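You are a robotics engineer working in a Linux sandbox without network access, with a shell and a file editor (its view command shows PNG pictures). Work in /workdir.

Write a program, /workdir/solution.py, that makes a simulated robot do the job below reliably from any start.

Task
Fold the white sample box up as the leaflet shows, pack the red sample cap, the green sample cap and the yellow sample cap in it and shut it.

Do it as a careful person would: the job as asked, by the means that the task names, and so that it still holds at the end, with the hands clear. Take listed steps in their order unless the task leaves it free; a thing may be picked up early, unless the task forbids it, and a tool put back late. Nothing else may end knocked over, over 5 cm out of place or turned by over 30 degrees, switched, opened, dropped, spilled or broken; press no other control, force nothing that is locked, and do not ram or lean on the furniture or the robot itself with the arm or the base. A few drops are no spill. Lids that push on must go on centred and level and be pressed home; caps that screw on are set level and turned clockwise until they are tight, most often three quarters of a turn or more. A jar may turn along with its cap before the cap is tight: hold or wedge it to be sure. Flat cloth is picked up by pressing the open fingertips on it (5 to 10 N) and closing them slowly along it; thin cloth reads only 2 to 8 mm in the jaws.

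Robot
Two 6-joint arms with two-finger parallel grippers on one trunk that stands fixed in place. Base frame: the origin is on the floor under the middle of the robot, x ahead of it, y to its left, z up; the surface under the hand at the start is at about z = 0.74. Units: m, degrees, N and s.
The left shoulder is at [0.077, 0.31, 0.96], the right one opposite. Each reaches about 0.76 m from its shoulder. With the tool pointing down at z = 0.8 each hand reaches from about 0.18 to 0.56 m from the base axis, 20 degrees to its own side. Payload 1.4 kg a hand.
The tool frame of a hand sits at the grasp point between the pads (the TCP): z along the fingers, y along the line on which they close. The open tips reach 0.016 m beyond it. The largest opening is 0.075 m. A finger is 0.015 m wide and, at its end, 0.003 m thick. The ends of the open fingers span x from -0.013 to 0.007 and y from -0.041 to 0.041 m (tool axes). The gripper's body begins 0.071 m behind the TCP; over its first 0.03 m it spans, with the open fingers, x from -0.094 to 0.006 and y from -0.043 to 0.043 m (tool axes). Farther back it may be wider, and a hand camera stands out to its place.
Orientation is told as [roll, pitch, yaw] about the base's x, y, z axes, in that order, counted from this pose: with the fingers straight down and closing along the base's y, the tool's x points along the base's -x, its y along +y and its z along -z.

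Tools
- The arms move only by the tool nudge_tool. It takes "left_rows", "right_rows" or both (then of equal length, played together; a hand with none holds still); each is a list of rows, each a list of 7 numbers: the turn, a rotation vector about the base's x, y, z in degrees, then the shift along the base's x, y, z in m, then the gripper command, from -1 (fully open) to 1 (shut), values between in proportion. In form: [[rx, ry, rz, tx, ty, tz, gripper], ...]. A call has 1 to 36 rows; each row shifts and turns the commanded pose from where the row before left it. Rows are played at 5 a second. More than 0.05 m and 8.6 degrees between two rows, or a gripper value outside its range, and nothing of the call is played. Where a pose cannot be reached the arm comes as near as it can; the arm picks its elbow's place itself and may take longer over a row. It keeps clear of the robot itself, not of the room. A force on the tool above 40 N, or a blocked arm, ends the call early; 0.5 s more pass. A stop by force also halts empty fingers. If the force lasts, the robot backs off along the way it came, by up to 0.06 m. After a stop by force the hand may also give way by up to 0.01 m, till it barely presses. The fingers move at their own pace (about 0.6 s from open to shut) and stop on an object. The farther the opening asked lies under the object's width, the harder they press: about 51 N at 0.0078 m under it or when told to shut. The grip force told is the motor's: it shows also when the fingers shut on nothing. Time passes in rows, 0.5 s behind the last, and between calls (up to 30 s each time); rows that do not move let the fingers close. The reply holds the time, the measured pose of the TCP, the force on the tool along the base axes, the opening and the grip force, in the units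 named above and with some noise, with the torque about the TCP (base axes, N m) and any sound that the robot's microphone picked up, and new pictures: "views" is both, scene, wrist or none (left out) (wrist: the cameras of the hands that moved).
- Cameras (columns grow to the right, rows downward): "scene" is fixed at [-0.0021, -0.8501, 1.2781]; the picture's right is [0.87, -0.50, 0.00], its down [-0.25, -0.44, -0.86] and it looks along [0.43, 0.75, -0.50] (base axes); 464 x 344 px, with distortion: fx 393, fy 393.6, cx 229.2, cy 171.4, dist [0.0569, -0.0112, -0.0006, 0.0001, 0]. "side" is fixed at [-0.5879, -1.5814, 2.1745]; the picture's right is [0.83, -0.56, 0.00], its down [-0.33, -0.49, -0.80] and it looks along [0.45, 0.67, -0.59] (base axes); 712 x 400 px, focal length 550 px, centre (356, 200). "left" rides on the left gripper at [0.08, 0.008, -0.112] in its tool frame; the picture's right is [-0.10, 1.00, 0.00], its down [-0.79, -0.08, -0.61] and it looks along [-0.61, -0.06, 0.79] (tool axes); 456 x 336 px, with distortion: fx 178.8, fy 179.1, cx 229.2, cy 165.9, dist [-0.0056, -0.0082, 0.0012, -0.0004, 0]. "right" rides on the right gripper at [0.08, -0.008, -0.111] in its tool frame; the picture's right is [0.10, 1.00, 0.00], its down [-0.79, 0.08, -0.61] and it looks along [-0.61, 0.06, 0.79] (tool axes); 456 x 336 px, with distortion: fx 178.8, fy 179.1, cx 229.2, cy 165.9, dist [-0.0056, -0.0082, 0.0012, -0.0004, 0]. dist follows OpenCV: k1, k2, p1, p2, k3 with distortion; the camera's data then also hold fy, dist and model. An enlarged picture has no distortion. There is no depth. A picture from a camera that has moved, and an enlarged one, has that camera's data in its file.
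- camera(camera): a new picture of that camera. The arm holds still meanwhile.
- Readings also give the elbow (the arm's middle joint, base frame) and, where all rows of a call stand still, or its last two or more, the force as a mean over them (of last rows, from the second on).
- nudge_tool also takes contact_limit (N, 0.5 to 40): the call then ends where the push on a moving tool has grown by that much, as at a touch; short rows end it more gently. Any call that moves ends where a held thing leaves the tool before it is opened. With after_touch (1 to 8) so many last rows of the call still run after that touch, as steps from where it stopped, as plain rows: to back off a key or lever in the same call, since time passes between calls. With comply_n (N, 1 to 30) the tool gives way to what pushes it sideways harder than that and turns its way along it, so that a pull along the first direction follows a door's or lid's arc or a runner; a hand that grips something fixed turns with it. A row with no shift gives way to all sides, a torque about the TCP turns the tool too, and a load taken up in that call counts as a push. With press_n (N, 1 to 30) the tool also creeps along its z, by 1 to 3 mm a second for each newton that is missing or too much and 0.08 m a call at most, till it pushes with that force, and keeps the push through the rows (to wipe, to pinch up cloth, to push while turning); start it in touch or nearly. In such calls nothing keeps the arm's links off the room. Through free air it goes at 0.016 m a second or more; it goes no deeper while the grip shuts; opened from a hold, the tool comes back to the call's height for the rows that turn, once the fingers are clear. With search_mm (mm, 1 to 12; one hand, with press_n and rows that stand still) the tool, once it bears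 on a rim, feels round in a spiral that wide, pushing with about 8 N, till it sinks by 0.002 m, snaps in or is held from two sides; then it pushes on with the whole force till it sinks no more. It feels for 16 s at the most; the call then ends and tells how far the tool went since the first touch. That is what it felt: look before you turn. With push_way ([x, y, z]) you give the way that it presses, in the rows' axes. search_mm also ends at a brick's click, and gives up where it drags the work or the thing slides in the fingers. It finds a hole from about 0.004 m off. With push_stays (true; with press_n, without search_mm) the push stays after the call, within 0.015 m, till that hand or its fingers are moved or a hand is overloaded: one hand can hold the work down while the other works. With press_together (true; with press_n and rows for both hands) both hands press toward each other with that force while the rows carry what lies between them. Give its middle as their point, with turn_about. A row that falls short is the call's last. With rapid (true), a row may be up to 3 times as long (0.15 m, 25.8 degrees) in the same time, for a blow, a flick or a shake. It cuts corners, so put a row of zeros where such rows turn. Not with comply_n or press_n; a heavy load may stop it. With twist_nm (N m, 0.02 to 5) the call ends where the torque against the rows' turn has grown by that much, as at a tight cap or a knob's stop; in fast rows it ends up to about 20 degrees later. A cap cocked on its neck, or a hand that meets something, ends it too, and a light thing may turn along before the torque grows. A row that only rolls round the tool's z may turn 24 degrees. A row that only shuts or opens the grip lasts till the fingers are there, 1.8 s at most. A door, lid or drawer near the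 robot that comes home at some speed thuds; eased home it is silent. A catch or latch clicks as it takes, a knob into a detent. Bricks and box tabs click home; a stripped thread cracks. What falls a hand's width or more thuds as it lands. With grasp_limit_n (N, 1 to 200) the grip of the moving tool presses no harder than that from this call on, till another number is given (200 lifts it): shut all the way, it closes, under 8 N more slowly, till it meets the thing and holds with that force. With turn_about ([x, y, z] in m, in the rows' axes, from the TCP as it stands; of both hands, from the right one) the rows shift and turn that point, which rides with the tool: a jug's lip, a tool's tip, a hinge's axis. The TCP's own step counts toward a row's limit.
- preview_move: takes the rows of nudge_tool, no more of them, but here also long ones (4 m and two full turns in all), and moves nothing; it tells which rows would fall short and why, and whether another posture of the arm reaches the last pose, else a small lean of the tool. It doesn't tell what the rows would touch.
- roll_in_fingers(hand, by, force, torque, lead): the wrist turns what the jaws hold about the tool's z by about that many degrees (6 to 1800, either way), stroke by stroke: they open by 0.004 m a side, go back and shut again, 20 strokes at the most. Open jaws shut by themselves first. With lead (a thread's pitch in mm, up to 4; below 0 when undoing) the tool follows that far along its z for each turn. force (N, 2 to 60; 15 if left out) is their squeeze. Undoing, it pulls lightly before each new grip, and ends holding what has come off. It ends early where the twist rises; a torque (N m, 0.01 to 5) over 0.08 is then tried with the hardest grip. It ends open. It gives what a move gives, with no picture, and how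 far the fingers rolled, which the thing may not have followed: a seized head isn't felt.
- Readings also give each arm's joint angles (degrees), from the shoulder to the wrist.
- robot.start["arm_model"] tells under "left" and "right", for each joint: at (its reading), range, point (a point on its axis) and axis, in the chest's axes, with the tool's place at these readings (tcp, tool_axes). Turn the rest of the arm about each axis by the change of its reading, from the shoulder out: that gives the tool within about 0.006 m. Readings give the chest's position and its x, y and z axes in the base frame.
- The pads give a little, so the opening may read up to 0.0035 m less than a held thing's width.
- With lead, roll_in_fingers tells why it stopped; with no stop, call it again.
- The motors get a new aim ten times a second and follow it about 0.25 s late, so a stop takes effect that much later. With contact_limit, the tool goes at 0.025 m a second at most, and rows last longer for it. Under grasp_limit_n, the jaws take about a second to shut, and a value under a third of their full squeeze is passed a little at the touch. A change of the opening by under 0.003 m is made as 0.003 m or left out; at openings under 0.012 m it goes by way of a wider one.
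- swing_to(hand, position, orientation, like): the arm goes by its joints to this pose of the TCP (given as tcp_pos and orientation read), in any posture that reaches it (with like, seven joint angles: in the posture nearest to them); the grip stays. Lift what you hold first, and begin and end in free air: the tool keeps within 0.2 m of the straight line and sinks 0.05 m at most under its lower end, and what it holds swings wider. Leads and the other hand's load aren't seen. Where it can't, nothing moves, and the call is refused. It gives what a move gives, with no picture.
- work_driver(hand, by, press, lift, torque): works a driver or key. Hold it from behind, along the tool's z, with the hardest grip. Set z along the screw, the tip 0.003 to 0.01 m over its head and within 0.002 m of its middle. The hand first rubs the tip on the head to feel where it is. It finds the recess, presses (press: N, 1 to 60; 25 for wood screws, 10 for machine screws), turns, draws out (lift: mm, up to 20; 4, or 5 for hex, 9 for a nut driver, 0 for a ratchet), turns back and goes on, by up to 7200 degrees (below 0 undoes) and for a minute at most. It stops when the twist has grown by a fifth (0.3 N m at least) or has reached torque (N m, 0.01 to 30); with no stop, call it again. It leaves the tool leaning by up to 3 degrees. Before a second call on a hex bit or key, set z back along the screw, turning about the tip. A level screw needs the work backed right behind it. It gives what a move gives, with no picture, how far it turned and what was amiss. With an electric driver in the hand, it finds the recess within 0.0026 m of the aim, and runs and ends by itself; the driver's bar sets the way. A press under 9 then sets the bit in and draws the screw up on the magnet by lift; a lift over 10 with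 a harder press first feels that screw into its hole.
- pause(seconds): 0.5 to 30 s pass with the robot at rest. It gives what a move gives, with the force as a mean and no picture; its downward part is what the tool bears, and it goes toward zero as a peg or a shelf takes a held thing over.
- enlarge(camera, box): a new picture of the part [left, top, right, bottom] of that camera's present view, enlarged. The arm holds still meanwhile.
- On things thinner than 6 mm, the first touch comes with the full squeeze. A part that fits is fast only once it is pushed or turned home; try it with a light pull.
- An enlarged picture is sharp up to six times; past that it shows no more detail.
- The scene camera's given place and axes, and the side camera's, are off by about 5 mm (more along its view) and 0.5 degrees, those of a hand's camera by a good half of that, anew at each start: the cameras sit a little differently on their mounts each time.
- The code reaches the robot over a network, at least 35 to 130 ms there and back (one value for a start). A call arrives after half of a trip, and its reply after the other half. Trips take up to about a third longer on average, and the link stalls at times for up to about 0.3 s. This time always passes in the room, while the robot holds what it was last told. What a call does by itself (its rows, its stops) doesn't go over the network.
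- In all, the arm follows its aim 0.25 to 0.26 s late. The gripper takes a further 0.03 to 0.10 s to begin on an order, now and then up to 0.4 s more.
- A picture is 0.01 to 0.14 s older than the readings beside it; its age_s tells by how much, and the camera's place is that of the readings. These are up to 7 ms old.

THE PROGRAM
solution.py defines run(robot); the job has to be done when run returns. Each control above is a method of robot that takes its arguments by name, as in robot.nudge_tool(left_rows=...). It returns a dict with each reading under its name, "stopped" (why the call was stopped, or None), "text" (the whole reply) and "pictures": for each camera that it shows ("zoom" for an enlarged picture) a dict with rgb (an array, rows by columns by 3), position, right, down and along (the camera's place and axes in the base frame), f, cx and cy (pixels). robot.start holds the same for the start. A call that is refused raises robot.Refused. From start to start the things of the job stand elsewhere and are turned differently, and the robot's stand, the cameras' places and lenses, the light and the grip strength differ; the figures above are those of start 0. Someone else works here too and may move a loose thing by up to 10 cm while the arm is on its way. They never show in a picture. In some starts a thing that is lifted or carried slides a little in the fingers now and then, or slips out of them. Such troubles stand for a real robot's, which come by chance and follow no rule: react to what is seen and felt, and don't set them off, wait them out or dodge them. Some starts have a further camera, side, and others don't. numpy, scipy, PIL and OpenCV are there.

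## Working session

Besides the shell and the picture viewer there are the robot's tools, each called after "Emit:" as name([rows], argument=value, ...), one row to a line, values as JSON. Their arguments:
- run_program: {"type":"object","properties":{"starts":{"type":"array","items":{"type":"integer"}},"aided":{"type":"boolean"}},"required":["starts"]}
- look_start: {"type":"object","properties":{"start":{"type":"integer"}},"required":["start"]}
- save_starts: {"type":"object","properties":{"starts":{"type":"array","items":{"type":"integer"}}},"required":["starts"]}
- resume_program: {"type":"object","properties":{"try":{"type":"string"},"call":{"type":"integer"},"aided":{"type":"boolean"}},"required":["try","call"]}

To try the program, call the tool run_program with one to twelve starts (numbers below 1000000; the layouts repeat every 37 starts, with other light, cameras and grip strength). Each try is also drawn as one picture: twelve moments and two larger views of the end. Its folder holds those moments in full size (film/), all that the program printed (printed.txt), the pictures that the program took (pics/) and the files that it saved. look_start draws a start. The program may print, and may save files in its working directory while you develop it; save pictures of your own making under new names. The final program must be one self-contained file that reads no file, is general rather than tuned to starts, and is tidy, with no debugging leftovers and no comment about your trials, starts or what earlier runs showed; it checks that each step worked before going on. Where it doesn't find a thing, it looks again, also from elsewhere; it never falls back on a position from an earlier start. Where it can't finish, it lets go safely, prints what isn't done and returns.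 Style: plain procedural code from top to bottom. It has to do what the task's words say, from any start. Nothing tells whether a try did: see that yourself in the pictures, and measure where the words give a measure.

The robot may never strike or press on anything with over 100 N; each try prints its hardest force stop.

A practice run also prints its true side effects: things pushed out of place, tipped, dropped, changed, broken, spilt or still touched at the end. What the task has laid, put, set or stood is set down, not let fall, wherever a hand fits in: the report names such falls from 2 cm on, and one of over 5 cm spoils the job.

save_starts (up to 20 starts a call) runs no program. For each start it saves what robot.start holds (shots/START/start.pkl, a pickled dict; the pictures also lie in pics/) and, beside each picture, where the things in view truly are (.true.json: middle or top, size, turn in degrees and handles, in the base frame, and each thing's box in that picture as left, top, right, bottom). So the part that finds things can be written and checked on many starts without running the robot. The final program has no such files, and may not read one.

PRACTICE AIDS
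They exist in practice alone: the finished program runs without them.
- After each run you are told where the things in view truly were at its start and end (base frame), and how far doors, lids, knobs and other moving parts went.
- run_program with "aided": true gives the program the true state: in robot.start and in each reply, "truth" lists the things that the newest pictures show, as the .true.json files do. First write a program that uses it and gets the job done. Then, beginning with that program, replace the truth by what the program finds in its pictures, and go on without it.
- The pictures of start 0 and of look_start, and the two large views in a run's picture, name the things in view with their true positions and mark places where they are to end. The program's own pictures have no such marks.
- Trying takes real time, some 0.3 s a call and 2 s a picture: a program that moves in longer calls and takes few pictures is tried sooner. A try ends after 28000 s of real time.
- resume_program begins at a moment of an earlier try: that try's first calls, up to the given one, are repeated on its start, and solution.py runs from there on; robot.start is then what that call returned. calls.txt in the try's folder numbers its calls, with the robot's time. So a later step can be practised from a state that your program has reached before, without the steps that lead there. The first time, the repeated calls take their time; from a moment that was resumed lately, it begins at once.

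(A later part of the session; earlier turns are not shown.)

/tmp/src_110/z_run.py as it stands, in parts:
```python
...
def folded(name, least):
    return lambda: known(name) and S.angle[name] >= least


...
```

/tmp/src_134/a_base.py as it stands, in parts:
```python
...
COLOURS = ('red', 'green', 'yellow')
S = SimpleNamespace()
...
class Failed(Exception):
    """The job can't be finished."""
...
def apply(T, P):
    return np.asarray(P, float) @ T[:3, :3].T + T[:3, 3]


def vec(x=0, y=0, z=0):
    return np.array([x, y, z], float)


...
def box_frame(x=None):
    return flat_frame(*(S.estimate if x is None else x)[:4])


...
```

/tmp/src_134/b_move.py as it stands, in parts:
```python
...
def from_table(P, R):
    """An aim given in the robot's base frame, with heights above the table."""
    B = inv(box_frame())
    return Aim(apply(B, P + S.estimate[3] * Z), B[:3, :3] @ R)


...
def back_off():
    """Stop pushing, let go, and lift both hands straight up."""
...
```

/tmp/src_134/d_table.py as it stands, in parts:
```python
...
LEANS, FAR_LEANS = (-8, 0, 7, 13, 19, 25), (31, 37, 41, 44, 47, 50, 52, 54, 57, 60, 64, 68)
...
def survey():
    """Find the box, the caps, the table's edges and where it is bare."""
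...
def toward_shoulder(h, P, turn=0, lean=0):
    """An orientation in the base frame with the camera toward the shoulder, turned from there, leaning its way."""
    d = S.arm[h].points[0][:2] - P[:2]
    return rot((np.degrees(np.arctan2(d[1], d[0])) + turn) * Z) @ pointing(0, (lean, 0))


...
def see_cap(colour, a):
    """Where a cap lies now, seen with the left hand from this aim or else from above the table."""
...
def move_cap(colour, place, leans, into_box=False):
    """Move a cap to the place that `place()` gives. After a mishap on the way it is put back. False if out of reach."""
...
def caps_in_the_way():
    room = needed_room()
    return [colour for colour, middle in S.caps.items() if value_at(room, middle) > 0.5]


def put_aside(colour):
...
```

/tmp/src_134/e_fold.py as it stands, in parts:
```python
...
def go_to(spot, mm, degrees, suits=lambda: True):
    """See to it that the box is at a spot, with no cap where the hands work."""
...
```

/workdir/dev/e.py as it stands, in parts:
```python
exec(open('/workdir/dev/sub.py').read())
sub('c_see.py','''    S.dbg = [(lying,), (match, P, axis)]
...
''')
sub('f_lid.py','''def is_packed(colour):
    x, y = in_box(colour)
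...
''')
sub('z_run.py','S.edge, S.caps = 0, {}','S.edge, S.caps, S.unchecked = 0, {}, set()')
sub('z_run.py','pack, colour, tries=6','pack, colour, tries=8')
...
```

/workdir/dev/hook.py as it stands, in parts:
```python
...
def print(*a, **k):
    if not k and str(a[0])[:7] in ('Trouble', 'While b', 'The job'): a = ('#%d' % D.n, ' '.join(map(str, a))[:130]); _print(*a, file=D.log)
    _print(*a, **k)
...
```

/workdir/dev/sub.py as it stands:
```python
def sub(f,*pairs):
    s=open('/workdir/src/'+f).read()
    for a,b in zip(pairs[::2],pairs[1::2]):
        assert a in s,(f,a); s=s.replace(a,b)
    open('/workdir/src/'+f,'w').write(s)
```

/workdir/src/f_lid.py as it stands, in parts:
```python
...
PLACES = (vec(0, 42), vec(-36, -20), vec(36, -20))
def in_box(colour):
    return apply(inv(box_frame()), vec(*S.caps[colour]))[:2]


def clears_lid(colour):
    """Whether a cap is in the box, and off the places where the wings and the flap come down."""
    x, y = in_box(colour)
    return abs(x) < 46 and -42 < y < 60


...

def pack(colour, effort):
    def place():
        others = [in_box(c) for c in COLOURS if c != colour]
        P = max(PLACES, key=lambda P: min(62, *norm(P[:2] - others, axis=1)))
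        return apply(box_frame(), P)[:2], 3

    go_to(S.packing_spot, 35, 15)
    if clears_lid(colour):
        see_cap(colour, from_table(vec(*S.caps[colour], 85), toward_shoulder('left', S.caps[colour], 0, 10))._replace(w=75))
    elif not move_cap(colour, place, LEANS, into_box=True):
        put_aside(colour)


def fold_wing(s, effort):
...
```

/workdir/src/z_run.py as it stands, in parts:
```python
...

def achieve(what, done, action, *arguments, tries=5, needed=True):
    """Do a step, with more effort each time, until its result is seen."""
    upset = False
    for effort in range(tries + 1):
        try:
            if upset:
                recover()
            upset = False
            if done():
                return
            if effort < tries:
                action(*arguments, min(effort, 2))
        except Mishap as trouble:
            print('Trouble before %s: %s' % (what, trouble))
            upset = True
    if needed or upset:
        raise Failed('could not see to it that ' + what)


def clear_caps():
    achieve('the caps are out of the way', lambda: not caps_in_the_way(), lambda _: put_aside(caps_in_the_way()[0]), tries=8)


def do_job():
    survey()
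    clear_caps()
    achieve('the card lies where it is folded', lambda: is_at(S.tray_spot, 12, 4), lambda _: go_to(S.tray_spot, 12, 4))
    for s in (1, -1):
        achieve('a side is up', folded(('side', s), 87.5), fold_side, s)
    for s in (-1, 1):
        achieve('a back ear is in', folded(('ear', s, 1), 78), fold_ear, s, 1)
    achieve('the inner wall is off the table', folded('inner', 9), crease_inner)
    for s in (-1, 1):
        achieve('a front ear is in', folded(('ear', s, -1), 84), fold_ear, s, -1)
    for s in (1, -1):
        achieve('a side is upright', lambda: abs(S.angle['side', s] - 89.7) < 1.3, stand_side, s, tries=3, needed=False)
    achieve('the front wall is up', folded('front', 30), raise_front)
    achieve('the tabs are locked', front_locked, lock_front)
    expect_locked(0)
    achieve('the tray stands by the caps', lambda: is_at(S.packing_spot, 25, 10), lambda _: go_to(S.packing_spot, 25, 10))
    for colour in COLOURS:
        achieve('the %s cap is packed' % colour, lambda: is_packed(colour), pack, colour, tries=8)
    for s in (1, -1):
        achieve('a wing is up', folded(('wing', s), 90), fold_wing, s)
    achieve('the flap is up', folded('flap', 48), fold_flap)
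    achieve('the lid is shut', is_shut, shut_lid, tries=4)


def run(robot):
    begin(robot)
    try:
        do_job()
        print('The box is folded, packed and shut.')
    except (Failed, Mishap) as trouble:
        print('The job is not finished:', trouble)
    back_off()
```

```bash
cd /workdir; cat src/d_table.py
```

```text
# ---------------------------------------------------------------- the table, and moving things about on it

LEANS, FAR_LEANS = (-8, 0, 7, 13, 19, 25), (31, 37, 41, 44, 47, 50, 52, 54, 57, 60, 64, 68)


def overlook(h, y, far=False):
    a = from_table(vec(410, y, 190), pointing(180, (-22, 0))) if far else from_table(vec(270, y, 205), POINTING_DOWN)
    travel(h, a._replace(w=75))
    return take_view(h)


def find_box(views):
    """Fit the box where it was last known, or else wherever two views agree that it is."""
    may_have_moved(12, 4)
    before = S.estimate, S.cov, S.angle, S.doubt, S.unknown
    for first in [None] + views:
        S.estimate, S.cov, S.angle, S.doubt, S.unknown = [part.copy() for part in before]
        if (first is None or search(first)) and sum(absorb(view) for view in views if view is not first) > (first is None):
            return True
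    S.estimate, S.cov, S.angle, S.doubt, S.unknown = before
    return False


def placed(polygons, B):
    return draw([apply(B, P) for P in polygons], GRID[0, 0], GRID.shape[:2]) > 0


def near(point, mm):
    return norm(GRID - point[:2], axis=-1) < mm


def value_at(image, P):
    return sample(image, (P[..., :2] - GRID[0, 0])[..., ::-1] / CELL)


def distance_to(mask):
    return cv2.distanceTransform((mask == 0).astype(np.uint8), cv2.DIST_L2, 5) * CELL


def see_caps(views):
    """Take each cap's place from the view that shows it best; the colours that were seen."""
    seen = []
    for colour in COLOURS:
        middle, share = max((find_cap(view, colour) for view in views), key=lambda found: found[1])
        if share > 0.45:
            S.caps[colour] = middle
            seen.append(colour)
    return seen


def table_vote(view):
    """Where a view speaks for bare table, in shadow too, and where against it; the nearer a place, the more it counts."""
    brownish = view.warm > 0.45 * np.median(np.r_[view.warm[view.brown], 0.3])
    return from_above(view, brownish - 0.4) * norm(GRID - camera_pose(view)[:2, 3], axis=-1).clip(100) ** -4.


def survey():
    """Find the box, the caps, the table's edges and where it is bare."""
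    views = [make_view(h, S.robot.start['pictures'][h]) for h in HANDS[::-1]]
    for far in (False, True):
        views += [overlook(h, y, far) for h, y in (('left', 330), ('right', -80), ('right', -330), ('left', 80))]
        views += [] if far else [overlook('left', 120, True)]
        if not find_box(views):
            continue
        card = placed(card_corners(S.angle), box_frame())
        bare = grown(card, 10) | (sum(from_above(view, view.brown) for view in views) > 0.5)
        bare = cv2.morphologyEx(bare.astype(np.uint8), cv2.MORPH_OPEN, np.ones((3, 3), np.uint8))
        labels = cv2.connectedComponents(bare)[1]
        S.bare = labels == np.median(labels[card])
        front_face = np.median(GRID_X[S.bare.argmax(0)][S.bare.sum(0) > 30])
        S.edge = front_face + 10 + 0.12 * max(front_face - 190, 0)
        S.right_end = np.median(GRID_Y[S.bare.argmax(1)][S.bare.sum(1) > 100])
        if len(see_caps(views)) == len(COLOURS):
            break
    else:
        raise Failed('the box and the three caps were not all found')
    S.bare &= grown(card, 10) | (sum(map(table_vote, views)) > 0)
    for middle in S.caps.values():
        S.bare |= near(middle, 52) & (GRID[..., 0] > S.edge)
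    things = ~S.bare & (np.abs(GRID[..., 0] - S.edge - 160) < 145) & (GRID[..., 1] > 100)
    things = cv2.morphologyEx(things.astype(np.uint8), cv2.MORPH_OPEN, np.ones((5, 5), np.uint8))
    choose_spots(GRID_Y[things.any(0).argmax()])


def choose_spots(left_end):
    """Where the box is worked on. The near side lies either well on the table or well over its edge."""
    x = max(402, S.edge + 168) if S.edge < 258 else max(385, S.edge + 78)
    y = np.clip(S.right_end + 375, -175, -125)
    S.tray_spot, S.front_spot, S.packing_spot = vec(x, y, 180), vec(x, -115, 180), vec(x, -15, 180)
    S.lid_spot, S.shutting_spot = vec(x, np.clip(left_end - 190, -15, 30), 180), vec(x, np.clip(left_end - 230, -65, 30), 180)


def is_at(spot, mm, degrees):
    return norm(S.estimate[:2] - spot[:2]) < mm and abs(wrap(S.estimate[2] - spot[2])) < degrees


def between(a, b, t):
    """A pose of the card on its way from a to b, turning about its middle."""
    middle = 80 * Y
    yaw = a[2] + t * wrap(b[2] - a[2])
    p = (1 - t) * apply(flat_frame(*a), middle) + t * apply(flat_frame(*b), middle) - rot(yaw * Z) @ middle
    return vec(*p[:2], yaw)


def stations(goal):
    """The poses by which the card gets to a goal; a wide turn is made over the table's front edge."""
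    start = S.estimate[:3].copy()
    turn = wrap(goal[2] - start[2])
    if abs(turn) < 60:
        return [start, goal]
    pivot = vec(max(310, S.edge + 65), -170)
    yaws = start[2] + np.linspace(0, turn, int(abs(turn) / 40) + 2)[:-1]
    return [start] + [vec(*(pivot - rot(yaw * Z) @ (80 * Y))[:2], yaw) for yaw in yaws] + [goal]


def needed_room():
    """Where no cap's middle may be: on the card's way to the spot for folding, and where the hands work there."""
    poses = stations(S.tray_spot)
    room = np.zeros(GRID.shape[:2], bool)
    for a, b in zip(poses, poses[1:]):
        for t in np.linspace(0, 1, 8):
            room |= placed(card_corners(S.angle), flat_frame(*between(a, b, t)))
    lanes = [np.array([(-x, y, 0), (x, y, 0), (x, 400, 0), (-x, 400, 0)]) for x, y in ((205, -200), (130, -262))]
    return grown(room, CAP_RADIUS + 15) | placed(lanes, flat_frame(*S.front_spot))


def from_shoulder(h, P):
    return norm(P[..., :2] - S.arm[h].points[0][:2], axis=-1)


def toward_shoulder(h, P, turn=0, lean=0):
    """An orientation in the base frame with the camera toward the shoulder, turned from there, leaning its way."""
    d = S.arm[h].points[0][:2] - P[:2]
    return rot((np.degrees(np.arctan2(d[1], d[0])) + turn) * Z) @ pointing(0, (lean, 0))


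def drag_points(a, b):
    """A point of the card for each hand that lies flat on the table and within reach at both poses; or None."""
    F = panel_frames(S.angle)
    P = np.array([(x, y, 3) for x in np.arange(-120, 121, 20) for y in np.arange(-180, 341, 20)], float)
    flat = [(P[:, :2] @ p.normals.T < p.offsets - 8).all(1) for n, p in CARD.items() if F[n][2, 2] > 0.998]
    P = P[np.any(flat, 0)]
    if len(flat) < len(CARD):
        P = P[(np.abs(P[:, 0]) < 25) & (np.abs(np.abs(P[:, 1]) - 91) > 45)]
    ends = np.array([apply(flat_frame(*pose), P) for pose in (a, b)])
    off = ((ends[..., 0] < S.edge + 25) | (ends[..., 1] < S.right_end + 25)).any(0)
    cost = {}
    for h in HANDS:
        far = from_shoulder(h, ends)
        cost[h] = (np.maximum(far - 470, 0) + 2 * np.maximum(260 - far, 0)).max(0) + 1000 * (off | (far > 640).any(0))
    apart = norm(P[:, None] - P, axis=-1)
    beside = (ends[:, :, None, 1] - ends[:, None, :, 1]).min(0)
    total = (cost['left'][:, None] + cost['right'] + 0.3 * np.maximum(330 - apart, 0)
             + 3 * np.maximum(180 - apart, 0) + 3 * np.maximum(130 - beside, 0))
    i, j = np.unravel_index(total.argmin(), total.shape)
    return {'left': P[i], 'right': P[j]} if total[i, j] < 500 else None


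def drag(goal, force):
    """Slide the card over the table under a fingertip of each hand, as far toward a goal as they can take it at once."""
    poses = {}
    for _ in range(5):
        points = drag_points(S.estimate[:3], goal)
        if points:
            break
        goal = between(S.estimate[:3], goal, 0.6)
    else:
        raise Failed('the hands cannot reach the card to move it')
    for h in HANDS:
        release(h)
    for h, P in points.items():
        ends = np.array([apply(flat_frame(*pose), P) for pose in (S.estimate[:3], goal)])
        lean = np.interp(from_shoulder(h, ends).max(), [440, 640], [0, 32])
        poses[h] = toward_shoulder(h, ends.mean(0), 0, lean)
    for h in HANDS[::-1]:
        hold(h, points[h], box_frame()[:3, :3].T @ poses[h], force)
    start, goals = S.estimate[:3].copy(), {h: [] for h in HANDS}
    ways = {h: apply(flat_frame(*goal), P) - apply(flat_frame(*start), P) for h, P in points.items()}
    for t in np.linspace(0, 1, int(max(map(norm, ways.values())) / 10) + 2):
        S.estimate[:3] = between(start, goal, t)
        B = box_frame()[:3, :3].T
        for h in HANDS:
            S.holding[h] = Aim(points[h], B @ poses[h], F=force * (0.35 * B @ unit(ways[h]) - Z))
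            goals[h].append(command(h, S.holding[h]))
    may_have_moved(8, 2)
    play(goals, wait=1)
    for h in HANDS:
        learn(h, S.holding[h], 0.8)
    play({h: [command(h, S.holding[h])] for h in HANDS}, step=6, wait=1)
    for h in HANDS:
        forget(h)
    aims, S.holding = S.holding, dict.fromkeys(HANDS)
    for part in (lambda a: a._replace(F=-force * Z), lambda a: shifted(a, 0), lambda a: shifted(a, 90 * Z)):
        play({h: [command(h, part(a))] for h, a in aims.items()})
    look('right')


def carry(goal):
    """Slide the folded tray by its front wall."""
    park('right')
    release('left')
    for lean in range(10, 31, 4):
        a = Aim(vec(0, -88.3, 30), pointing(0, (lean, -3)), 36)
        if in_reach('left', shifted(a, 60 * Z)) and in_reach('left', a):
            break
    travel('left', shifted(a, 60 * Z))
    look('left')
    settle('left', shifted(a, 40 * Z))
    move('left', a, wait=1)
    a = a._replace(w=0)
    move('left', a, wait=5, grasp_limit_n=20)
    if not 4 < opening('left') < 16:
        raise Mishap('the front wall is not in the jaws')
    start, goals = S.estimate[:3].copy(), []
    for t in np.linspace(0, 1, 8)[1:]:
        S.estimate[:3] = start + t * vec(*(goal - start)[:2], wrap(goal[2] - start[2]))
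        goals.append(command('left', a._replace(F=-Z)))
    may_have_moved(5, 3)
    play({'left': goals}, step=15, wait=1)
    settle('left', a)
    a = a._replace(w=36)
    move('left', a, wait=3, grasp_limit_n=200)
    move('left', shifted(a, 70 * Z))
    look('left')


def obstacles(but):
    """Distances to all that stands on the table but one cap, and to what is taller than a cap."""
    tall = cv2.morphologyEx((~S.bare & (GRID[..., 0] > S.edge + 10)).astype(np.uint8), cv2.MORPH_OPEN, np.ones((3, 3), np.uint8))
    tall = (tall > 0) | placed([P for P in card_corners(S.angle) if P[:, 2].max() > 25], box_frame())
    caps = [near(middle, CAP_RADIUS) for colour, middle in S.caps.items() if colour != but]
    return distance_to(np.any(caps + [tall], 0)), distance_to(tall)


def cap_grip(colour, middle, floor, lean):
    """The aim round a cap at that place with the most room for the hand, and that room.

    The camera under the hand allows no more than MOST_LEAN; for what is asked beyond, the cap is taken short of its middle.
    """
    low, tall = obstacles(colour)
    best, most = None, -np.inf
    short, lean = max(lean - MOST_LEAN, 0), min(lean, MOST_LEAN)
    for turn in sorted(range(-110, 111, 10), key=abs):
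        R = toward_shoulder('left', middle, turn, lean)
        a = from_table(vec(*middle, floor + 7 + (lean / 16) ** 2) + short * unit(R[:, 0] * [1, 1, 0]), R)
        P = apply(wanted_pose(a), np.vstack([finger_points(72), CAMERA_BODY])) - S.estimate[3] * Z
        room = min(value_at(low, P[P[:, 2] < 32]).min(), value_at(tall, P[P[:, 2] < 64]).min(), trunk_gap(a) - 22, 22)
        room -= 2 * max(5 - room, 0) + abs(turn) / 15
        if room > most and all(in_reach('left', shifted(a, z * Z), 33 if lean < 44 else 28) for z in (0, 75)):
            best, most = a, room
    return best, most


def best_lean(colour, goal, floor, leans):
    """A cap is taken and set down with the same lean, so that it stays level. None if no lean reaches both places."""
    rooms = [sum(cap_grip(colour, *place, lean)[1] for place in ((S.caps[colour], 0), (goal, floor)))
             - abs(lean - 8) / 5 - 2 * max(lean - 44, 0) for lean in leans]
    return leans[np.argmax(rooms)] if np.isfinite(max(rooms)) else None


def topple(colour, middle, axis):
    """Lay a cap that stands on its rim flat, by drawing its top along its axis to the side with more room."""
    room = np.minimum(obstacles(colour)[0], GRID[..., 0] - S.edge)
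    way = max((axis, -axis), key=lambda way: value_at(room, middle + 42 * way))
    a = from_table(vec(*middle[:2], middle[2] - S.estimate[3] + CAP_RADIUS), read_pose('left')[:3, :3])
    travel('left', shifted(a, 25 * Z))
    settle('left', shifted(a, 12 * Z))
    a = shifted(a, -4 * Z)
    move('left', a, step=4, wait=1)
    a = shifted(a, 45 * way @ box_frame()[:3, :3])
    move('left', a, step=5, wait=1)
    move('left', shifted(a, 40 * Z))
    S.caps[colour] = (middle + 42 * way)[:2]


def see_cap(colour, a):
    """Where a cap lies now, seen with the left hand from this aim or else from above the table."""
    travel('left', a)
    view = take_view('left')
    if colour in see_caps([view]):
        standing = cap_on_rim(view, colour)
        if not standing:
            S.unchecked.discard(colour)
            return S.caps[colour]
        topple(colour, *standing)
    for y, far in ((S.caps[colour][1], False), (300, False), (60, True), (260, True), (-60, False)):
        if colour in see_caps([overlook('left', np.clip(y, -60, 380), far)]):
            return S.caps[colour]
    raise Mishap('the %s cap is nowhere to be seen' % colour)


def take_cap(colour, place, leans):
    """Bring the hand over a cap until the cap is seen where the hand is, and grip it. Gives the hand's lean."""
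    park('right')
    release('left')
    for _ in range(5):
        planned, lean = S.caps[colour], best_lean(colour, *place(), leans)
        if lean is None:
            return None
        a = cap_grip(colour, planned, 0, lean)[0]._replace(w=75)
        seen = see_cap(colour, shifted(a, 70 * Z))
        if norm(seen - planned) < 12:
            a = shifted(a, box_frame()[:3, :3].T @ vec(*(seen - planned)))
            settle('left', shifted(a, 32 * Z))
            see_caps([take_view('left')])
            if norm(S.caps[colour] - seen) < 7:
                break
    else:
        raise Mishap('the %s cap is not where it was seen' % colour)
    move('left', a, step=10, wait=1)
    move('left', a._replace(w=0), wait=6, grasp_limit_n=12)
    if not holds_cap():
        raise Mishap('the %s cap is not in the jaws' % colour)
    return lean


def holds_cap():
    return 46 < opening('left') < 63 and S.sent['left'][1] == 0


def bring_cap(colour, goal, floor, lean, height):
    """Carry the cap in the left hand at that height to above a place; gives the aim for setting it down."""
    a = cap_grip(colour, goal, floor, lean)[0]
    if a is None:
        raise Mishap('the place for the %s cap is out of reach' % colour)
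    travel('left', shifted(a, height * Z), clear=height)
    return a


def move_cap(colour, place, leans, into_box=False):
    """Move a cap to the place that `place()` gives. After a mishap on the way it is put back. False if out of reach."""
    lean = take_cap(colour, place, leans)
    if lean is None:
        return False
    here, origin = Aim(where('left'), hand_in_box('left')[:3, :3]), S.caps[colour]
    S.unchecked.add(colour)
    goal, floor = place()
    height = 40 if value_at(obstacles(colour)[1], np.linspace(origin, goal, 30)).min() > CAP_RADIUS + 12 else 72
    try:
        move('left', shifted(here, height * Z), step=15)
        a = bring_cap(colour, goal, floor, lean, height)
        if into_box:
            look('left')
            before, goal = goal, place()[0]
            if norm(goal - before) > 20:
                raise Mishap('the box has been moved')
            a = bring_cap(colour, goal, floor, lean, height)
    except Mishap:
        S.caps[colour] = origin
        if holds_cap():
            set_down(bring_cap(colour, origin, 0, lean, height), height)
        raise
    S.caps[colour] = goal
    set_down(a, height)
    S.unchecked.discard(colour)
    return True


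def set_down(a, height):
    settle('left', shifted(a, max(32, height - 25) * Z))
    settle('left', shifted(a, 8 * Z), times=1, step=10)
    move('left', a._replace(F=-Z), step=4, wait=1)
    a = a._replace(w=70)
    move('left', a, wait=3, grasp_limit_n=200)
    move('left', shifted(a, 75 * Z), step=15)
    glance('left')


def caps_in_the_way():
    room = needed_room()
    return [colour for colour, middle in S.caps.items() if value_at(room, middle) > 0.5]


def put_aside(colour):
    def place():
        gap = np.minimum(obstacles(colour)[0], GRID[..., 0] - S.edge) - CAP_RADIUS
        far = from_shoulder('left', GRID)
        cost = (0.1 * norm(GRID - S.caps[colour], axis=-1) - np.minimum(gap, 35) + 10 * np.maximum(12 - gap, 0)
                + 0.5 * np.maximum(far - 480, 0) + np.maximum(270 - far, 0) + 1000 * (grown(needed_room(), 12) | ~S.bare))
        if cost.min() > 200:
            raise Failed('there is no room to put the %s cap aside' % colour)
        return GRID[np.unravel_index(cost.argmin(), cost.shape)], 0

    if not move_cap(colour, place, LEANS + FAR_LEANS):
        raise Mishap('the %s cap is out of reach' % colour)
```

```bash
cd /workdir; cat src/e_fold.py; cat dev/hook.py
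```

```text
# ---------------------------------------------------------------- folding the tray

def outward(name):
    return vec(*-CARD[name].normals[0])


def known(*names):
    return not any(n in S.unknown for n in names)


def folded(name, least):
    return lambda: known(name) and S.angle[name] >= least


def pinch(name, C, L, R0, level, squeeze, top):
    """Pin the card behind a flat panel's hinge with one fingertip, pinch the panel's edge and tilt it up."""
    h, d, w = 'right', outward(name), 75

    def aim(x, z, tilt, w, force=0, jaws=None, share=0.):
        R = rot(tilt * np.cross(d, Z)) @ R0
        tip = fingertip(R, -d, w)
        at = tip * [1, 1 - 2 * share, 1]
        return Aim(C + x * d + z * Z + R @ (at - tip), R, w if jaws is None else jaws, -force * Z, at)

    x = L + 6 - w
    travel(h, aim(x, 70, level, w))
    look(h)
    settle(h, aim(x, 13, level, w), step=25)
    move(h, aim(x, 3, level, w, 2, share=0.5), step=3, wait=1)
    move(h, aim(x, 3, level, w, 21, share=0.3), wait=1)
    expect(name, 10, anywhere=(0, 40))
    move(h, aim(x, 3, level, w, 21, 0, 0.3), wait=7, grasp_limit_n=14)
    w = opening(h)
    x = (where(h, fingertip(R0, -d, w)) - C) @ d
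    forget(h)
    move(h, aim(x, 3, level, w, 25, 0, 0.1), step=30)
    tilts = [aim(x, 3, tilt, w, np.interp(tilt, [14, top], [26, 21]), 0) for tilt in np.linspace(0, top, 6)]
    move(h, *tilts, step=45, turn=8.4, wait=1, grasp_limit_n=squeeze)
    move(h, aim(x, 3, top, 75, 6), step=40, wait=1)
    move(h, aim(x - 4, 12, top, 75), aim(x - 4, 30, 10, 75), aim(x + 50, 85, 0, 75), grasp_limit_n=200)
    may_have_moved(8, 3)
    inspect(h)
    return w


def crease(name, C, L, R, top):
    """Pinch a panel until its edge stays off the table. Where the pinning fingertip slid, it gets more of the load."""
    level = -2.6
    for squeeze in (20, 23, 17, 21, 14):
        if S.angle[name] >= 9 or overhangs(name, C, L):
            return
        park('left')
        release('right')
        level += 1.3 if pinch(name, C, L, R, level, squeeze, top) < L + 12 else -0.7
    if S.angle[name] < 9:
        raise Mishap('a panel does not come up')


def overhangs(name, C, L):
    return apply(box_frame(), C + L * outward(name))[0] < S.edge


def can_be_lifted(name, C, L):
    """A panel's edge has to stand well out over the table's, or lie well on the table and clear of the robot."""
    x = apply(box_frame(), C + L * outward(name))[0]
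    return x < S.edge - 12 or x > max(S.edge + 16, 252) or S.angle[name] > 25


def push_over(h, name, C, L, R, w, end, push, presses=(), dwell=0):
    """Lift a panel by its edge with one finger's pad, fold it over to `end` and press the fold down.

    Once the panel is well up, the push slants toward the fingertip that holds the card, lest the card turn about it.
    """
    d, r = outward(name), L - 10
    at, along = fingertip(R, d, w), np.cross(Z, d)
    slant = np.clip((S.holding[other(h)].P - C) @ along / 200, -0.3, 0.3) * along

    def aim(x, z, F=vec()):
        return Aim(C + x * d + z * Z, R, w, F, at)

    def by_edge(angle, under, off=0., F=vec()):
        c, s = cos_sin(angle)
        return aim(L * c + 3 * s - 0.75 + off + under * R[:, 2] @ d, L * s - under, F)

    def arc(angle):
        c, s = cos_sin(angle)
        if angle > 90:
            F = np.interp(angle, [60, 160], [32, 39]) * push / r * (c * Z + s * (slant - d))
            return aim(r * c + 3 * s, 3 + r * s - 3 * c, F)
        F = np.interp(angle, [start, start + 12, 40, 60, 85], [-1, 1, 1.5, 1.5, 0]) * Z
        F += np.interp(angle, [60, 75], [1, 0.8]) * push * (np.clip((angle - 55) / 20, 0, 1) * slant - d)
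        return by_edge(angle, np.interp(angle, [55, 75, 90], [12, 14, 9]), 0, F)

    c, s = cos_sin(S.angle[name])
    travel(h, aim(L * c + 12, max(80, L * s + 25)))
    look(h)
    start, (c, s) = min(S.angle[name], 27), cos_sin(S.angle[name])
    move(h, aim(L * c + 10, L * s + 12))
    settle(h, aim(L * c + 7, max(6, L * s - 10)), step=12)
    expect(name, 0.57 * end, anywhere=(0, 130))
    if L * s < 42:
        angle = np.degrees(np.arctan2(s, c))
        under = 12 if overhangs(name, C, L) else min(12, L * s + 2)
        move(h, by_edge(angle, under, 6, -Z), step=4, wait=1)
        move(h, by_edge(angle, under, 0, -push * d - Z), step=12, wait=1)
        move(h, *map(arc, np.linspace(angle, 62, 11)[1:]), wait=1)
    for angle in np.linspace(76, end, int((end - 76) / 14) + 1):
        if cos_sin(angle)[0] < c:
            trace(h, [arc(angle)], gain=0.5, most=30, times=3 if angle > 100 else 1)
    forget(h)
    for force in presses:
        z = max((where(h, at) - C)[2] - 5, 6)
        move(h, aim(2 - r, z, -force * (Z + 0.15 * d)), step=15, wait=1)
    if dwell:
        call('pause', seconds=dwell)
    back = [aim(r * c + 3, r * s + 6) for c, s in zip(*cos_sin(np.linspace(160 if presses else end, 90, 5)))]
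    move(h, *back, aim(15, r + 5), aim(20, 90))


def side_hand(s, y_left, y_right):
    """The hand that folds a panel on that side of the card, and its orientation; the other one holds the card down."""
    if s > 0:
        if not S.holding['right']:
            park('left')
        hold('right', vec(0, y_right, 3), pointing(0, (0, 25)), 25)
        return 'left', pointing(270, (0, -20), (13, 0))
    release('right')
    hold('left', vec(32, y_left, 3), pointing(0, (12, -29)), 20)
    return 'right', pointing(90, (0, 20), (-8, 0))


def fold_side(s, effort):
    name, C, L = ('side', s), vec(86.4 * s, 50), 51.6
    go_to(S.tray_spot, 25, 8, lambda: can_be_lifted(name, C, L))
    crease(name, C, L, pointing(90, (0, 10)), 27)
    h, R = side_hand(s, -52, 52)
    for t in (1, -1):
        expect(('ear', s, t), S.angle['ear', s, t], 1)
    push_over(h, name, C * [1, -s, 1], L, R, 75, 135, 5.5, (11, 19, 27 + effort), 2 + 4 * effort)
    expect(name, 90, anywhere=(0, 130))
    for t in (1, -1):
        expect(('ear', s, t), -39, anywhere=(-70, 30))
    inspect(h)


def finger_points(w):
    return np.vstack([A[:4] * t + A[4:] * (1 - t) for A in hand_parts(w)[:4] for t in np.linspace(0, 1, 8)])


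def ear_hand(s, t):
    """The hand that works at a corner of the tray and its orientation there; the other one holds the floor down."""
    go_to(S.tray_spot if t > 0 else S.front_spot, 28, 10)
    if t > 0:
        release('right')
        hold('left', vec(35, -52, 3), pointing(0, (12, -28)))
        return 'right', pointing(295, (0, 20))
    if not S.holding['right']:
        park('left')
    hold('right', vec(0, 30, 3), pointing(0, (0, 20)))
    return 'left', pointing(45, (0, -20)) if s > 0 else pointing(55, (18, -25))


def fold_ear(s, t, effort):
    """Sweep an ear round with the shut fingers, till it lies nearly against its side."""
    name, (h, upright) = ('ear', s, t), ear_hand(s, t)

    def aim(angle, more=0., force=0.):
        fingers = (finger_points(0) - TIP) @ R.T
        side = 90 - 13 * np.clip(angle / 90 - 1, 0, 1) ** 1.5
        F = panel_frames({**S.angle, ('side', s): side, name: angle})[name]
        off = (fingers[fingers[:, 2] < 22] @ F[:3, 2]).max() + more
        return Aim(apply(F, (117 * s, np.interp(angle, [-40, 30], [124, 134]) * t, -off)), R, 0, force * F[:3, 2])

    R = upright
    for _ in range(2):
        a = aim(S.angle[name], 12)
        R = eased(h, a._replace(R=upright), [a.P + 45 * Z], 21)
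    travel(h, shifted(aim(S.angle[name], 12), 45 * Z))
    expect(name, S.angle[name], 6)
    look(h)
    start = S.angle[name]
    settle(h, shifted(aim(start, 12), 33 * Z), times=1)
    move(h, aim(start, 12))
    expect(name, 90, anywhere=(-60, 130))
    expect(('side', s), 80, 8)
    angles = [*np.linspace(178, start + 10, int((178 - start) / 25) + 1)[::-1], 178]
    trace(h, [aim(a, 0, np.interp(a, [-40, 178], [0.3, 1.8 + 0.4 * effort])) for a in angles], most=30)
    if effort:
        call('pause', seconds=3 * effort)
    forget(h)
    move(h, *map(aim, np.linspace(158, 80, 4)), shifted(aim(75), 55 * Z))
    inspect(h)


def stand_side(s, effort):
    """Nudge a side upright, push by push. Leaning in it would stop the wall top, and leaning out its ear would."""
    name, (h, R) = ('side', s), ear_hand(s, -1)
    inward = 1 if S.angle[name] < 90 else -1
    fingers = (finger_points(0) - TIP) @ R.T

    def aim(angle, rise=0.):
        F = panel_frames({**S.angle, name: angle})[name]
        off = (inward * fingers[fingers[:, 2] < 16] @ F[:3, 2]).max()
        return Aim(apply(F, (124 * s, -60 if s > 0 else -70, 1.5 - inward * (1.5 + off))) + rise * Z, R)

    clear, goal = S.angle[name] - 13 * inward, 89.7 - 5 * inward
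    travel(h, aim(clear, 50))
    look(h)
    settle(h, aim(clear, 25), times=1)
    poses = [command(h, a) for a in (aim(clear, 50), aim(clear), aim(goal))]
    for _ in range(5):
        play({h: poses[1:2]}, wait=1)
        play({h: poses[2:]}, step=2.5, wait=2)
        play({h: poses[1::-1]})
        expect(name, inward * max(inward * goal, inward * S.angle[name]), 4)
        look(h)
        missing = 89.7 - S.angle[name]
        if inward * missing < 1:
            break
        poses[2] = frame(p=-0.8 * s * np.clip(missing, -6, 6) * box_frame()[:3, 0]) @ poses[2][0], 0
        goal = S.angle[name] + np.clip(missing, -6, 6)


def crease_inner(effort):
    go_to(S.tray_spot, 30, 10)
    crease('inner', vec(45, -149.6), 50.4, pointing(0), 33)
    move('right', Aim(vec(0, -100, 120), pointing(0, (0, 20))), step=30)


def raise_front(effort):
    """Lift the front wall by the edge of the inner wall, so that it stays half up."""
    h, R, L = ear_hand(1, -1)[0], pointing(0, (10, 0), (0, -12)), 104
    at = fingertip(R, -Y, 60)

    def aim(y, z, F=vec()):
        return Aim(vec(0, -91.6 - y, z), R, 60, F, at)

    def arc(angle):
        c, s = cos_sin(angle)
        F = 2.4 * min(1, (angle - 7) / 15) * vec(0, s, c) + np.interp(angle, [20, 60], [4, 0]) * vec(0, c, -s)
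        return aim(L * c, L * s - np.interp(angle, [7, 45, 100], [10, 12, 25]), F)

    travel(h, aim(L + 10, 70))
    look(h)
    settle(h, aim(L + 9, 4), step=15)
    move(h, aim(L, 3, 4 * Y), step=12, wait=1)
    expect('front', 42, anywhere=(0, 80))
    expect('top', 2, 5)
    expect('inner', 15, 6)
    for first, last in ((7, 35), (35, 65), (65, 95)):
        move(h, *map(arc, np.linspace(first, last, 5)[1:]), wait=1)
        learn(h, arc(last), most=30)
    forget(h)
    move(h, aim(70, 75), aim(90, 75), aim(100, 115))
    inspect(h)


def at_wall(y, z, lean, w, forward=0., up=0.):
    R = pointing(0, (15, 0), (0, -lean))
    return Aim(vec(0, y, z), R, w, vec(0, forward, up), fingertip(R, Y, w))


def roll_front(h):
    """Push the front wall upright with one finger and roll the inner wall over it with the other."""
    def arc(angle):
        (c, s), force = cos_sin(angle), np.interp(angle, [40, 60, 92], [0, 2.5, 4])
        return at_wall(-91.6 - 38 * c - 3 * s, 2 + 38 * s - 3 * c, np.interp(angle, [30, 90], [45, 60]), 0, force * s, force * c)

    travel(h, at_wall(-165, 110, 18, 0))
    look(h)
    move(h, at_wall(-195, 90, 45, 0), at_wall(-180, 40, 45, 0))
    settle(h, at_wall(-140, 18, 45, 0), times=1)
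    expect('front', 52, anywhere=(20, 100))
    expect('top', 50, 15)
    expect('inner', 55, 20)
    over = [(-95, 52, 62, 19, 3.2, 1.5), (-86, 68, 62, 34, 2.6, 1.5), (-76, 82, 62, 50, 2.2, 1), (-68, 87, 60, 56, 2.2, -1),
            (-60, 81, 53, 58, 2.5, -2.5), (-55, 72, 45, 57, 2.7, -3.2), (-52, 62, 36, 54, 2.8, -3.7),
            (-51, 53, 27, 50, 3, -3.8), (-52, 44, 18, 46, 3.5, -3.5)]
    trace(h, [*map(arc, (45, 60, 75, 88)), *(at_wall(*p) for p in over)], most=50)
    move(h, at_wall(-55, 34, 10, 43, 2, -3.5), step=10)
    for force in (3, 5, 7, 9, 12):
        move(h, at_wall(-57, 20, 3, 40, 0, -force), step=10, wait=1)
        if where(h)[2] < 20:
            break
    forget(h)


def work_tabs(h, z, squeeze, leans):
    """Grip both walls down to that height and tilt the grip, which shears the inner one down till its tabs click home."""
    move(h, at_wall(-86, z, leans[0], 0), steady=False, step=4, wait=5, grasp_limit_n=squeeze)
    for lean in leans[1:]:
        if not S.clicked:
            move(h, at_wall(-86, z, lean, 0, 0, -2), steady=False, turn=4, wait=1)
    move(h, at_wall(-86, z, 4, 0, 0, -2), steady=False, turn=3, wait=1)
    move(h, at_wall(-78, 20, 10, 20), steady=False, turn=5, wait=2)


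def lock_front(effort):
    h = ear_hand(1, -1)[0]
    if folded('front', 80)():
        expect('top', 72, 8)
        expect('inner', 105, 8)
        travel(h, at_wall(-70, 100, 0, 36))
        look(h)
        settle(h, at_wall(-70, 66, 0, 36), times=1)
        move(h, at_wall(-70, 20, 0, 36), step=10, wait=1)
        forget(h)
    else:
        roll_front(h)
    for z, squeeze, *leans in ((15, 35, 0, -8, 10, -12, 10, -13), (22, 35, 10, -13), (20, 40, 10, -13, 12, -13), (22, 20, 10, -13),
                               (32, 25, 10, -13), (22, 35, 10, -13)):
        work_tabs(h, z, squeeze, leans)
        if S.clicked:
            expect_locked(2)
            break
    move(h, at_wall(-72, 24, 0, 32), steady=False, wait=1, grasp_limit_n=200)
    move(h, at_wall(-72, 100, 0, 32))
    inspect(h)


def expect_locked(doubt):
    for name, angle in (('front', 89.5), ('top', 82), ('inner', 97), (('side', 1), 90.5), (('side', -1), 90.5),
                        (('ear', 1, -1), 90), (('ear', -1, -1), 90)):
        expect(name, angle, doubt)


def front_locked():
    return S.clicked and folded('front', 80)()


def go_to(spot, mm, degrees, suits=lambda: True):
    """See to it that the box is at a spot, with no cap where the hands work."""
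    if not front_locked():
        for colour in caps_in_the_way():
            put_aside(colour)
    for force in (7, 9, 12, 14, 0):
        if is_at(spot, mm, degrees) and suits():
            return
        if force and front_locked():
            carry(spot)
        elif force:
            for goal in stations(spot)[1:]:
                drag(goal, force)
    raise Mishap('the box did not get to its place')


# ================================================================ DEV HOOK (not part of the final program)
import pickle as _pk, sys as _sys, time as _time, os as _os, traceback as _tb
np.set_printoptions(suppress=True, linewidth=220)
D = SimpleNamespace(n=0, truth=None, log=open('log.txt', 'w'), ck={}, views=[], step=0, rows=[])
def P_(*a): print(*a); L_(*a)
def L_(*a): print(*a, file=D.log); D.log.flush()
_SHORT = {('side', 1): 'rs', ('side', -1): 'ls', ('ear', 1, -1): 'rfe', ('ear', 1, 1): 'rbe', ('ear', -1, -1): 'lfe', ('ear', -1, 1): 'lbe',
          'front': 'fw', 'top': 'wt', 'inner': 'iw', 'back': 'bw', 'lid': 'l', 'flap': 'lf', ('wing', 1): 'rlw', ('wing', -1): 'llw'}
def _truth(r):
    if 'truth' not in r: return None
    L = r['truth'] if isinstance(r['truth'], list) else r['truth']['things']
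    return {''.join(w[0] for w in t['name'].replace('white sample box', '').split()) if 'white sample box' in t['name'] else t['name']: t for t in L}
def _stack():
    return '/'.join(f.name for f in _tb.extract_stack()[:-2] if f.name in globals() and f.name[0] != '_' and f.name not in ('run', 'do_job', 'achieve', 'call', 'play', 'move'))
_call = call
def call(name, **kw):
    r = _call(name, **kw); D.n += 1
    D.rows.append((D.n, name, _stack(), {k: v for k, v in kw.items()}, {k: v for k, v in r.items() if k not in ('pictures', 'text', 'truth')}, S.estimate.copy(), dict(S.angle), dict(S.sent)))
    if 'truth' in r: D.truth = _truth(r)
    if r.get('stopped'): L_('#%d STOP' % D.n, _stack(), r['stopped'][:90])
    for k in r:
        if 'heard' in k: (L_ if 'click' in r[k] else P_)('#%d HEARD' % D.n, _stack(), r[k])
        if 'reach' in k: L_('#%d REACH' % D.n, _stack(), k[:50], str(r[k])[:110])
    if name == 'swing_to': L_('  #%d SWING' % D.n, _stack(), kw['hand'][0], ((np.array(r[kw['hand'] + '_tcp_pos']) - kw['position']) * 1000).round(0))
    if name == 'nudge_tool':
        L_('  #%d' % D.n, _stack(), *['%s %s w%.0f F%s' % (h[0], where(h).round(0), opening(h), (np.array(r[h + '_contact_force']) @ box_frame()[:3, :3]).round(0)) for h in HANDS if h + '_rows' in kw])
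    return r
_learn = learn
def learn(h, a, *k, **kw):
    L_('     lag', h[0], (a.P - where(h, a.at)).round(1), 'aim', a.P.round(0)); return _learn(h, a, *k, **kw)
def state(T=None):
    out = 'box %.0f,%.0f,%.0f' % (*S.estimate[:2], S.estimate[2] % 360)
    if T and '' in T: out += ' (%.0f,%.0f,%.0f)' % (*np.array(T['']['centre'][:2]) * 1000, T['']['yaw'] % 360)
    for n, k in _SHORT.items():
        t = T.get(k, {}).get('now') if T else None
        if abs(S.angle[n]) > 1 or n in S.unknown or (t is not None and abs(t) > 1):
            out += ' %s=%.0f%s%s' % (k, S.angle[n], '?' * (n in S.unknown), '' if t is None or abs(t - S.angle[n]) < 2.5 else '(%.0f)' % t)
    return out
_make_view = make_view
def make_view(h, picture):
    v = _make_view(h, picture); v.truth = D.truth; v.n = D.n; v.picture = picture; v.reading = {k: x for k, x in S.reading.items() if k not in ('pictures', 'text', 'truth')}
    D.views.append(dict(n=D.n, h=h, picture={k: x for k, x in picture.items() if k != 'rgb'} | dict(png=cv2.imencode('.png', picture['rgb'])[1]), reading=v.reading, truth=D.truth, stack=_stack(), S=_snap())); return v
_best_fit = best_fit
def best_fit(*a, **k):
    D.fit = _best_fit(*a, **k); return D.fit
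_absorb = absorb
def absorb(view, *a):
    ok = _absorb(view, *a); L_('#%d SEE' % view.n, view.h[0], _stack(), 'ok' if ok else 'NO', '%d/%.2f' % (D.fit.hits, D.fit.share), state(view.truth)); return ok
_see_caps = see_caps
def see_caps(views):
    seen = _see_caps(views); T = views[-1].truth or {}
    L_('#%d CAPS' % D.n, *['%s %s%s' % (c, S.caps[c].round(0), (np.array(T[c + ' sample cap']['centre'][:2]) * 1000).round(0) if c + ' sample cap' in T else '') for c in seen]); return seen
def _snap(): return _pk.dumps({k: v for k, v in S.__dict__.items() if k not in ('robot', 'reading', 'holding', 'bare')} | dict(holding={h: a and tuple(a) for h, a in S.holding.items()}))
_achieve = achieve
def achieve(what, done, action, *a, **k):
    D.step += 1
    if D.step < FROM_STEP: return
    if D.step > LAST_STEP: raise SystemExit
    D.ck[D.step] = dict(n=D.n, S=_snap(), bare=S.bare, reading={k: x for k, x in S.reading.items() if k not in ('pictures', 'text', 'truth')})
    n = D.n; L_('==== step', D.step, 'call', D.n, what); count = [0]
    def act(*x): count[0] += 1; return action(*x)
    try: _achieve(what, done, act, *a, **k)
    finally:
        L_('%d@%d %s x%d:' % (D.step, n, what, count[0]), state(D.truth))
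        if VERBOSE: print('%d@%d %s x%d:' % (D.step, n, what, count[0]), state(D.truth))
        elif count[0] > 1: print('%d@%d x%d' % (D.step, n, count[0]))
_survey = survey
def survey():
    if FROM_STEP: return
    _survey(); (P_ if VERBOSE else L_)('edge %.0f right %.0f' % (S.edge, S.right_end), S.tray_spot, S.lid_spot, state(D.truth), {c: m.round(0).tolist() for c, m in S.caps.items()})
_begin = begin
def begin(robot):
    if not FROM_STEP:
        D.truth = _truth(robot.start); return _begin(robot)
    k = _pk.load(open('/workdir/runs/%s/ck.pkl' % FROM_RUN, 'rb')); D.ck = {i: v for i, v in k.items() if i < FROM_STEP or FROM_STEP < 0}
    k = k[FROM_STEP] if FROM_STEP > 0 else dict([v for v in _pk.load(open('/workdir/runs/%s/views.pkl' % FROM_RUN, 'rb')) if v['n'] == -FROM_STEP][0], bare=k[max(k)]['bare'])
    S.__dict__.update(_pk.loads(k['S'])); S.holding = {h: a and Aim(*a) for h, a in S.holding.items()}
    S.robot, S.reading, S.bare, D.n = robot, k['reading'], k['bare'], k['n']
    S.__dict__.setdefault('clicked', S.__dict__.get('clicks', 0) > 0); S.__dict__.setdefault('lost', dict.fromkeys(HANDS, True)); S.__dict__.setdefault('unchecked', set()); S.__dict__.setdefault('shutting_spot', S.lid_spot - (40 if S.lid_spot[1] < 30 else 0) * Y); S.__dict__.setdefault('front_spot', vec(S.tray_spot[0], -115, 180))
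_run = run
def run(robot):
    try: _run(robot)
    except SystemExit: pass
    finally:
        _pk.dump(D.ck, open('ck.pkl', 'wb')); _pk.dump(D.rows, open('rows.pkl', 'wb')); _pk.dump(D.views, open('views.pkl', 'wb'))
        P_('calls', D.n, 'clock', S.reading['clock'])
import builtins; _print = builtins.print
def print(*a, **k):
    if not k and str(a[0])[:7] in ('Trouble', 'While b', 'The job'): a = ('#%d' % D.n, ' '.join(map(str, a))[:130]); _print(*a, file=D.log)
    _print(*a, **k)
def T_(tag=''):
    call('camera', camera='scene'); P_(tag, ' '.join('%s%s F%s' % (h[0], where(h).round(0), (np.array(S.reading[h + '_contact_force']) @ box_frame()[:3, :3]).round(0)) for h in HANDS).replace('. ', ' ').replace('.]', ']').replace('  ', ' ').replace('  ', ' '),
       '(%.0f,%.0f,%.1f)' % (*np.array(D.truth['']['centre'][:2]) * 1000, D.truth['']['yaw'] % 360), *['%s=%.0f' % (k, D.truth[k]['now']) for k in _SHORT.values() if k in D.truth and abs(D.truth[k].get('now', 0)) > 1])
```

```bash
cd /workdir; cp -r src /tmp/src_138; cat > /tmp/ed.py <<'EOF'
exec(open('/workdir/dev/sub.py').read())
sub('f_lid.py', '''def pack(colour, effort):
    def place():
        others = [in_box(c) for c in COLOURS if c != colour]
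        P = max(PLACES, key=lambda P: min(62, *norm(P[:2] - others, axis=1)))
        return apply(box_frame(), P)[:2], 3

    go_to(S.packing_spot, 35, 15)
    if clears_lid(colour):
        see_cap(colour, from_table(vec(*S.caps[colour], 85), toward_shoulder('left', S.caps[colour], 0, 10))._replace(w=75))
    elif not move_cap(colour, place, LEANS, into_box=True):
        put_aside(colour)
''', '''def pack(colour, effort):
    """Fill the free places from the far end, so that no cap is carried over another."""
    def merit(P):
        gaps = norm(P[:2] - [in_box(c) for c in COLOURS if c != colour], axis=1)
        return min(62, *gaps), P[1], max(gaps)

    go_to(S.packing_spot, 35, 15)
    place = max(PLACES, key=merit)
    if clears_lid(colour):
        see_cap(colour, from_table(vec(*S.caps[colour], 85), toward_shoulder('left', S.caps[colour], 0, 10))._replace(w=75))
    elif not move_cap(colour, lambda: (apply(box_frame(), place)[:2], 3), LEANS, into_box=True):
        put_aside(colour)
''')
sub('z_run.py', '''def achieve(what, done, action, *arguments, tries=5, needed=True):
    """Do a step, with more effort each time, until its result is seen."""''', '''def achieve(what, done, action, *arguments, tries=5, enough=lambda: False):
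    """Do a step, with more effort each time, until its result is seen. After the last try, `enough` will do."""''',
'''        except Mishap as trouble:
            print('Trouble before %s: %s' % (what, trouble))
            upset = True
    if needed or upset:
        raise Failed('could not see to it that ' + what)


def clear_caps():
    achieve('the caps are out of the way', lambda: not caps_in_the_way(), lambda _: put_aside(caps_in_the_way()[0]), tries=8)


def do_job():
    survey()
    clear_caps()
''', '''        except (Mishap, np.linalg.LinAlgError) as trouble:
            print('Trouble before %s: %s' % (what, trouble))
            upset = True
    if upset or not enough():
        raise Failed('could not see to it that ' + what)


def fold(what, name, least, action, *arguments):
    achieve(what, folded(name, least), action, *arguments, enough=folded(name, least - 6))


def do_job():
    survey()
    achieve('the caps are out of the way', lambda: not caps_in_the_way(), lambda _: put_aside(caps_in_the_way()[0]), tries=8)
''',
"achieve('a side is up', folded(('side', s), 87.5), fold_side, s)", "fold('a side is up', ('side', s), 87.5, fold_side, s)",
"achieve('a back ear is in', folded(('ear', s, 1), 78), fold_ear, s, 1)", "fold('a back ear is in', ('ear', s, 1), 78, fold_ear, s, 1)",
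"achieve('a front ear is in', folded(('ear', s, -1), 84), fold_ear, s, -1)", "fold('a front ear is in', ('ear', s, -1), 84, fold_ear, s, -1)",
"stand_side, s, tries=3, needed=False)", "stand_side, s, tries=3,\n                enough=folded(('side', s), 80))",
"achieve('a wing is up', folded(('wing', s), 90), fold_wing, s)", "fold('a wing is up', ('wing', s), 90, fold_wing, s)",
"achieve('the flap is up', folded('flap', 48), fold_flap)", "fold('the flap is up', 'flap', 48, fold_flap)",
'''        print('The job is not finished:', trouble)
    back_off()''', '''        print('The job is not finished:', trouble)
    finally:
        back_off()''')
EOF
python3 /tmp/ed.py; sed -n 25,90p src/z_run.py; python3 dev/build.py quiet; python3 - <<'EOF'
used=[37,42,45,50,53,55,61,63,65,71,77,84,86,88,91,95,96,101,102,107,108,110]
print(sorted(set(range(37))-{u%37 for u in used}))
EOF
```

```text
    if not find_box(views):
        raise Mishap('the box is not seen')
    see_caps(views)


def achieve(what, done, action, *arguments, tries=5, enough=lambda: False):
    """Do a step, with more effort each time, until its result is seen. After the last try, `enough` will do."""
    upset = False
    for effort in range(tries + 1):
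        try:
            if upset:
                recover()
            upset = False
            if done():
                return
            if effort < tries:
                action(*arguments, min(effort, 2))
        except (Mishap, np.linalg.LinAlgError) as trouble:
            print('Trouble before %s: %s' % (what, trouble))
            upset = True
    if upset or not enough():
        raise Failed('could not see to it that ' + what)


def fold(what, name, least, action, *arguments):
    achieve(what, folded(name, least), action, *arguments, enough=folded(name, least - 6))


def do_job():
    survey()
    achieve('the caps are out of the way', lambda: not caps_in_the_way(), lambda _: put_aside(caps_in_the_way()[0]), tries=8)
    achieve('the card lies where it is folded', lambda: is_at(S.tray_spot, 12, 4), lambda _: go_to(S.tray_spot, 12, 4))
    for s in (1, -1):
        fold('a side is up', ('side', s), 87.5, fold_side, s)
    for s in (-1, 1):
        fold('a back ear is in', ('ear', s, 1), 78, fold_ear, s, 1)
    achieve('the inner wall is off the table', folded('inner', 9), crease_inner)
    for s in (-1, 1):
        fold('a front ear is in', ('ear', s, -1), 84, fold_ear, s, -1)
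    for s in (1, -1):
        achieve('a side is upright', lambda: abs(S.angle['side', s] - 89.7) < 1.3, stand_side, s, tries=3,
                enough=folded(('side', s), 80))
    achieve('the front wall is up', folded('front', 30), raise_front)
    achieve('the tabs are locked', front_locked, lock_front)
    expect_locked(0)
    achieve('the tray stands by the caps', lambda: is_at(S.packing_spot, 25, 10), lambda _: go_to(S.packing_spot, 25, 10))
    for colour in COLOURS:
        achieve('the %s cap is packed' % colour, lambda: is_packed(colour), pack, colour, tries=8)
    for s in (1, -1):
        fold('a wing is up', ('wing', s), 90, fold_wing, s)
    fold('the flap is up', 'flap', 48, fold_flap)
    achieve('the lid is shut', is_shut, shut_lid, tries=4)


def run(robot):
    begin(robot)
    try:
        do_job()
        print('The box is folded, packed and shut.')
    except (Failed, Mishap) as trouble:
        print('The job is not finished:', trouble)
    finally:
        back_off()
[1, 2, 4, 6, 7, 9, 11, 15, 19, 20, 23, 25, 29, 30, 31, 32, 35]
```

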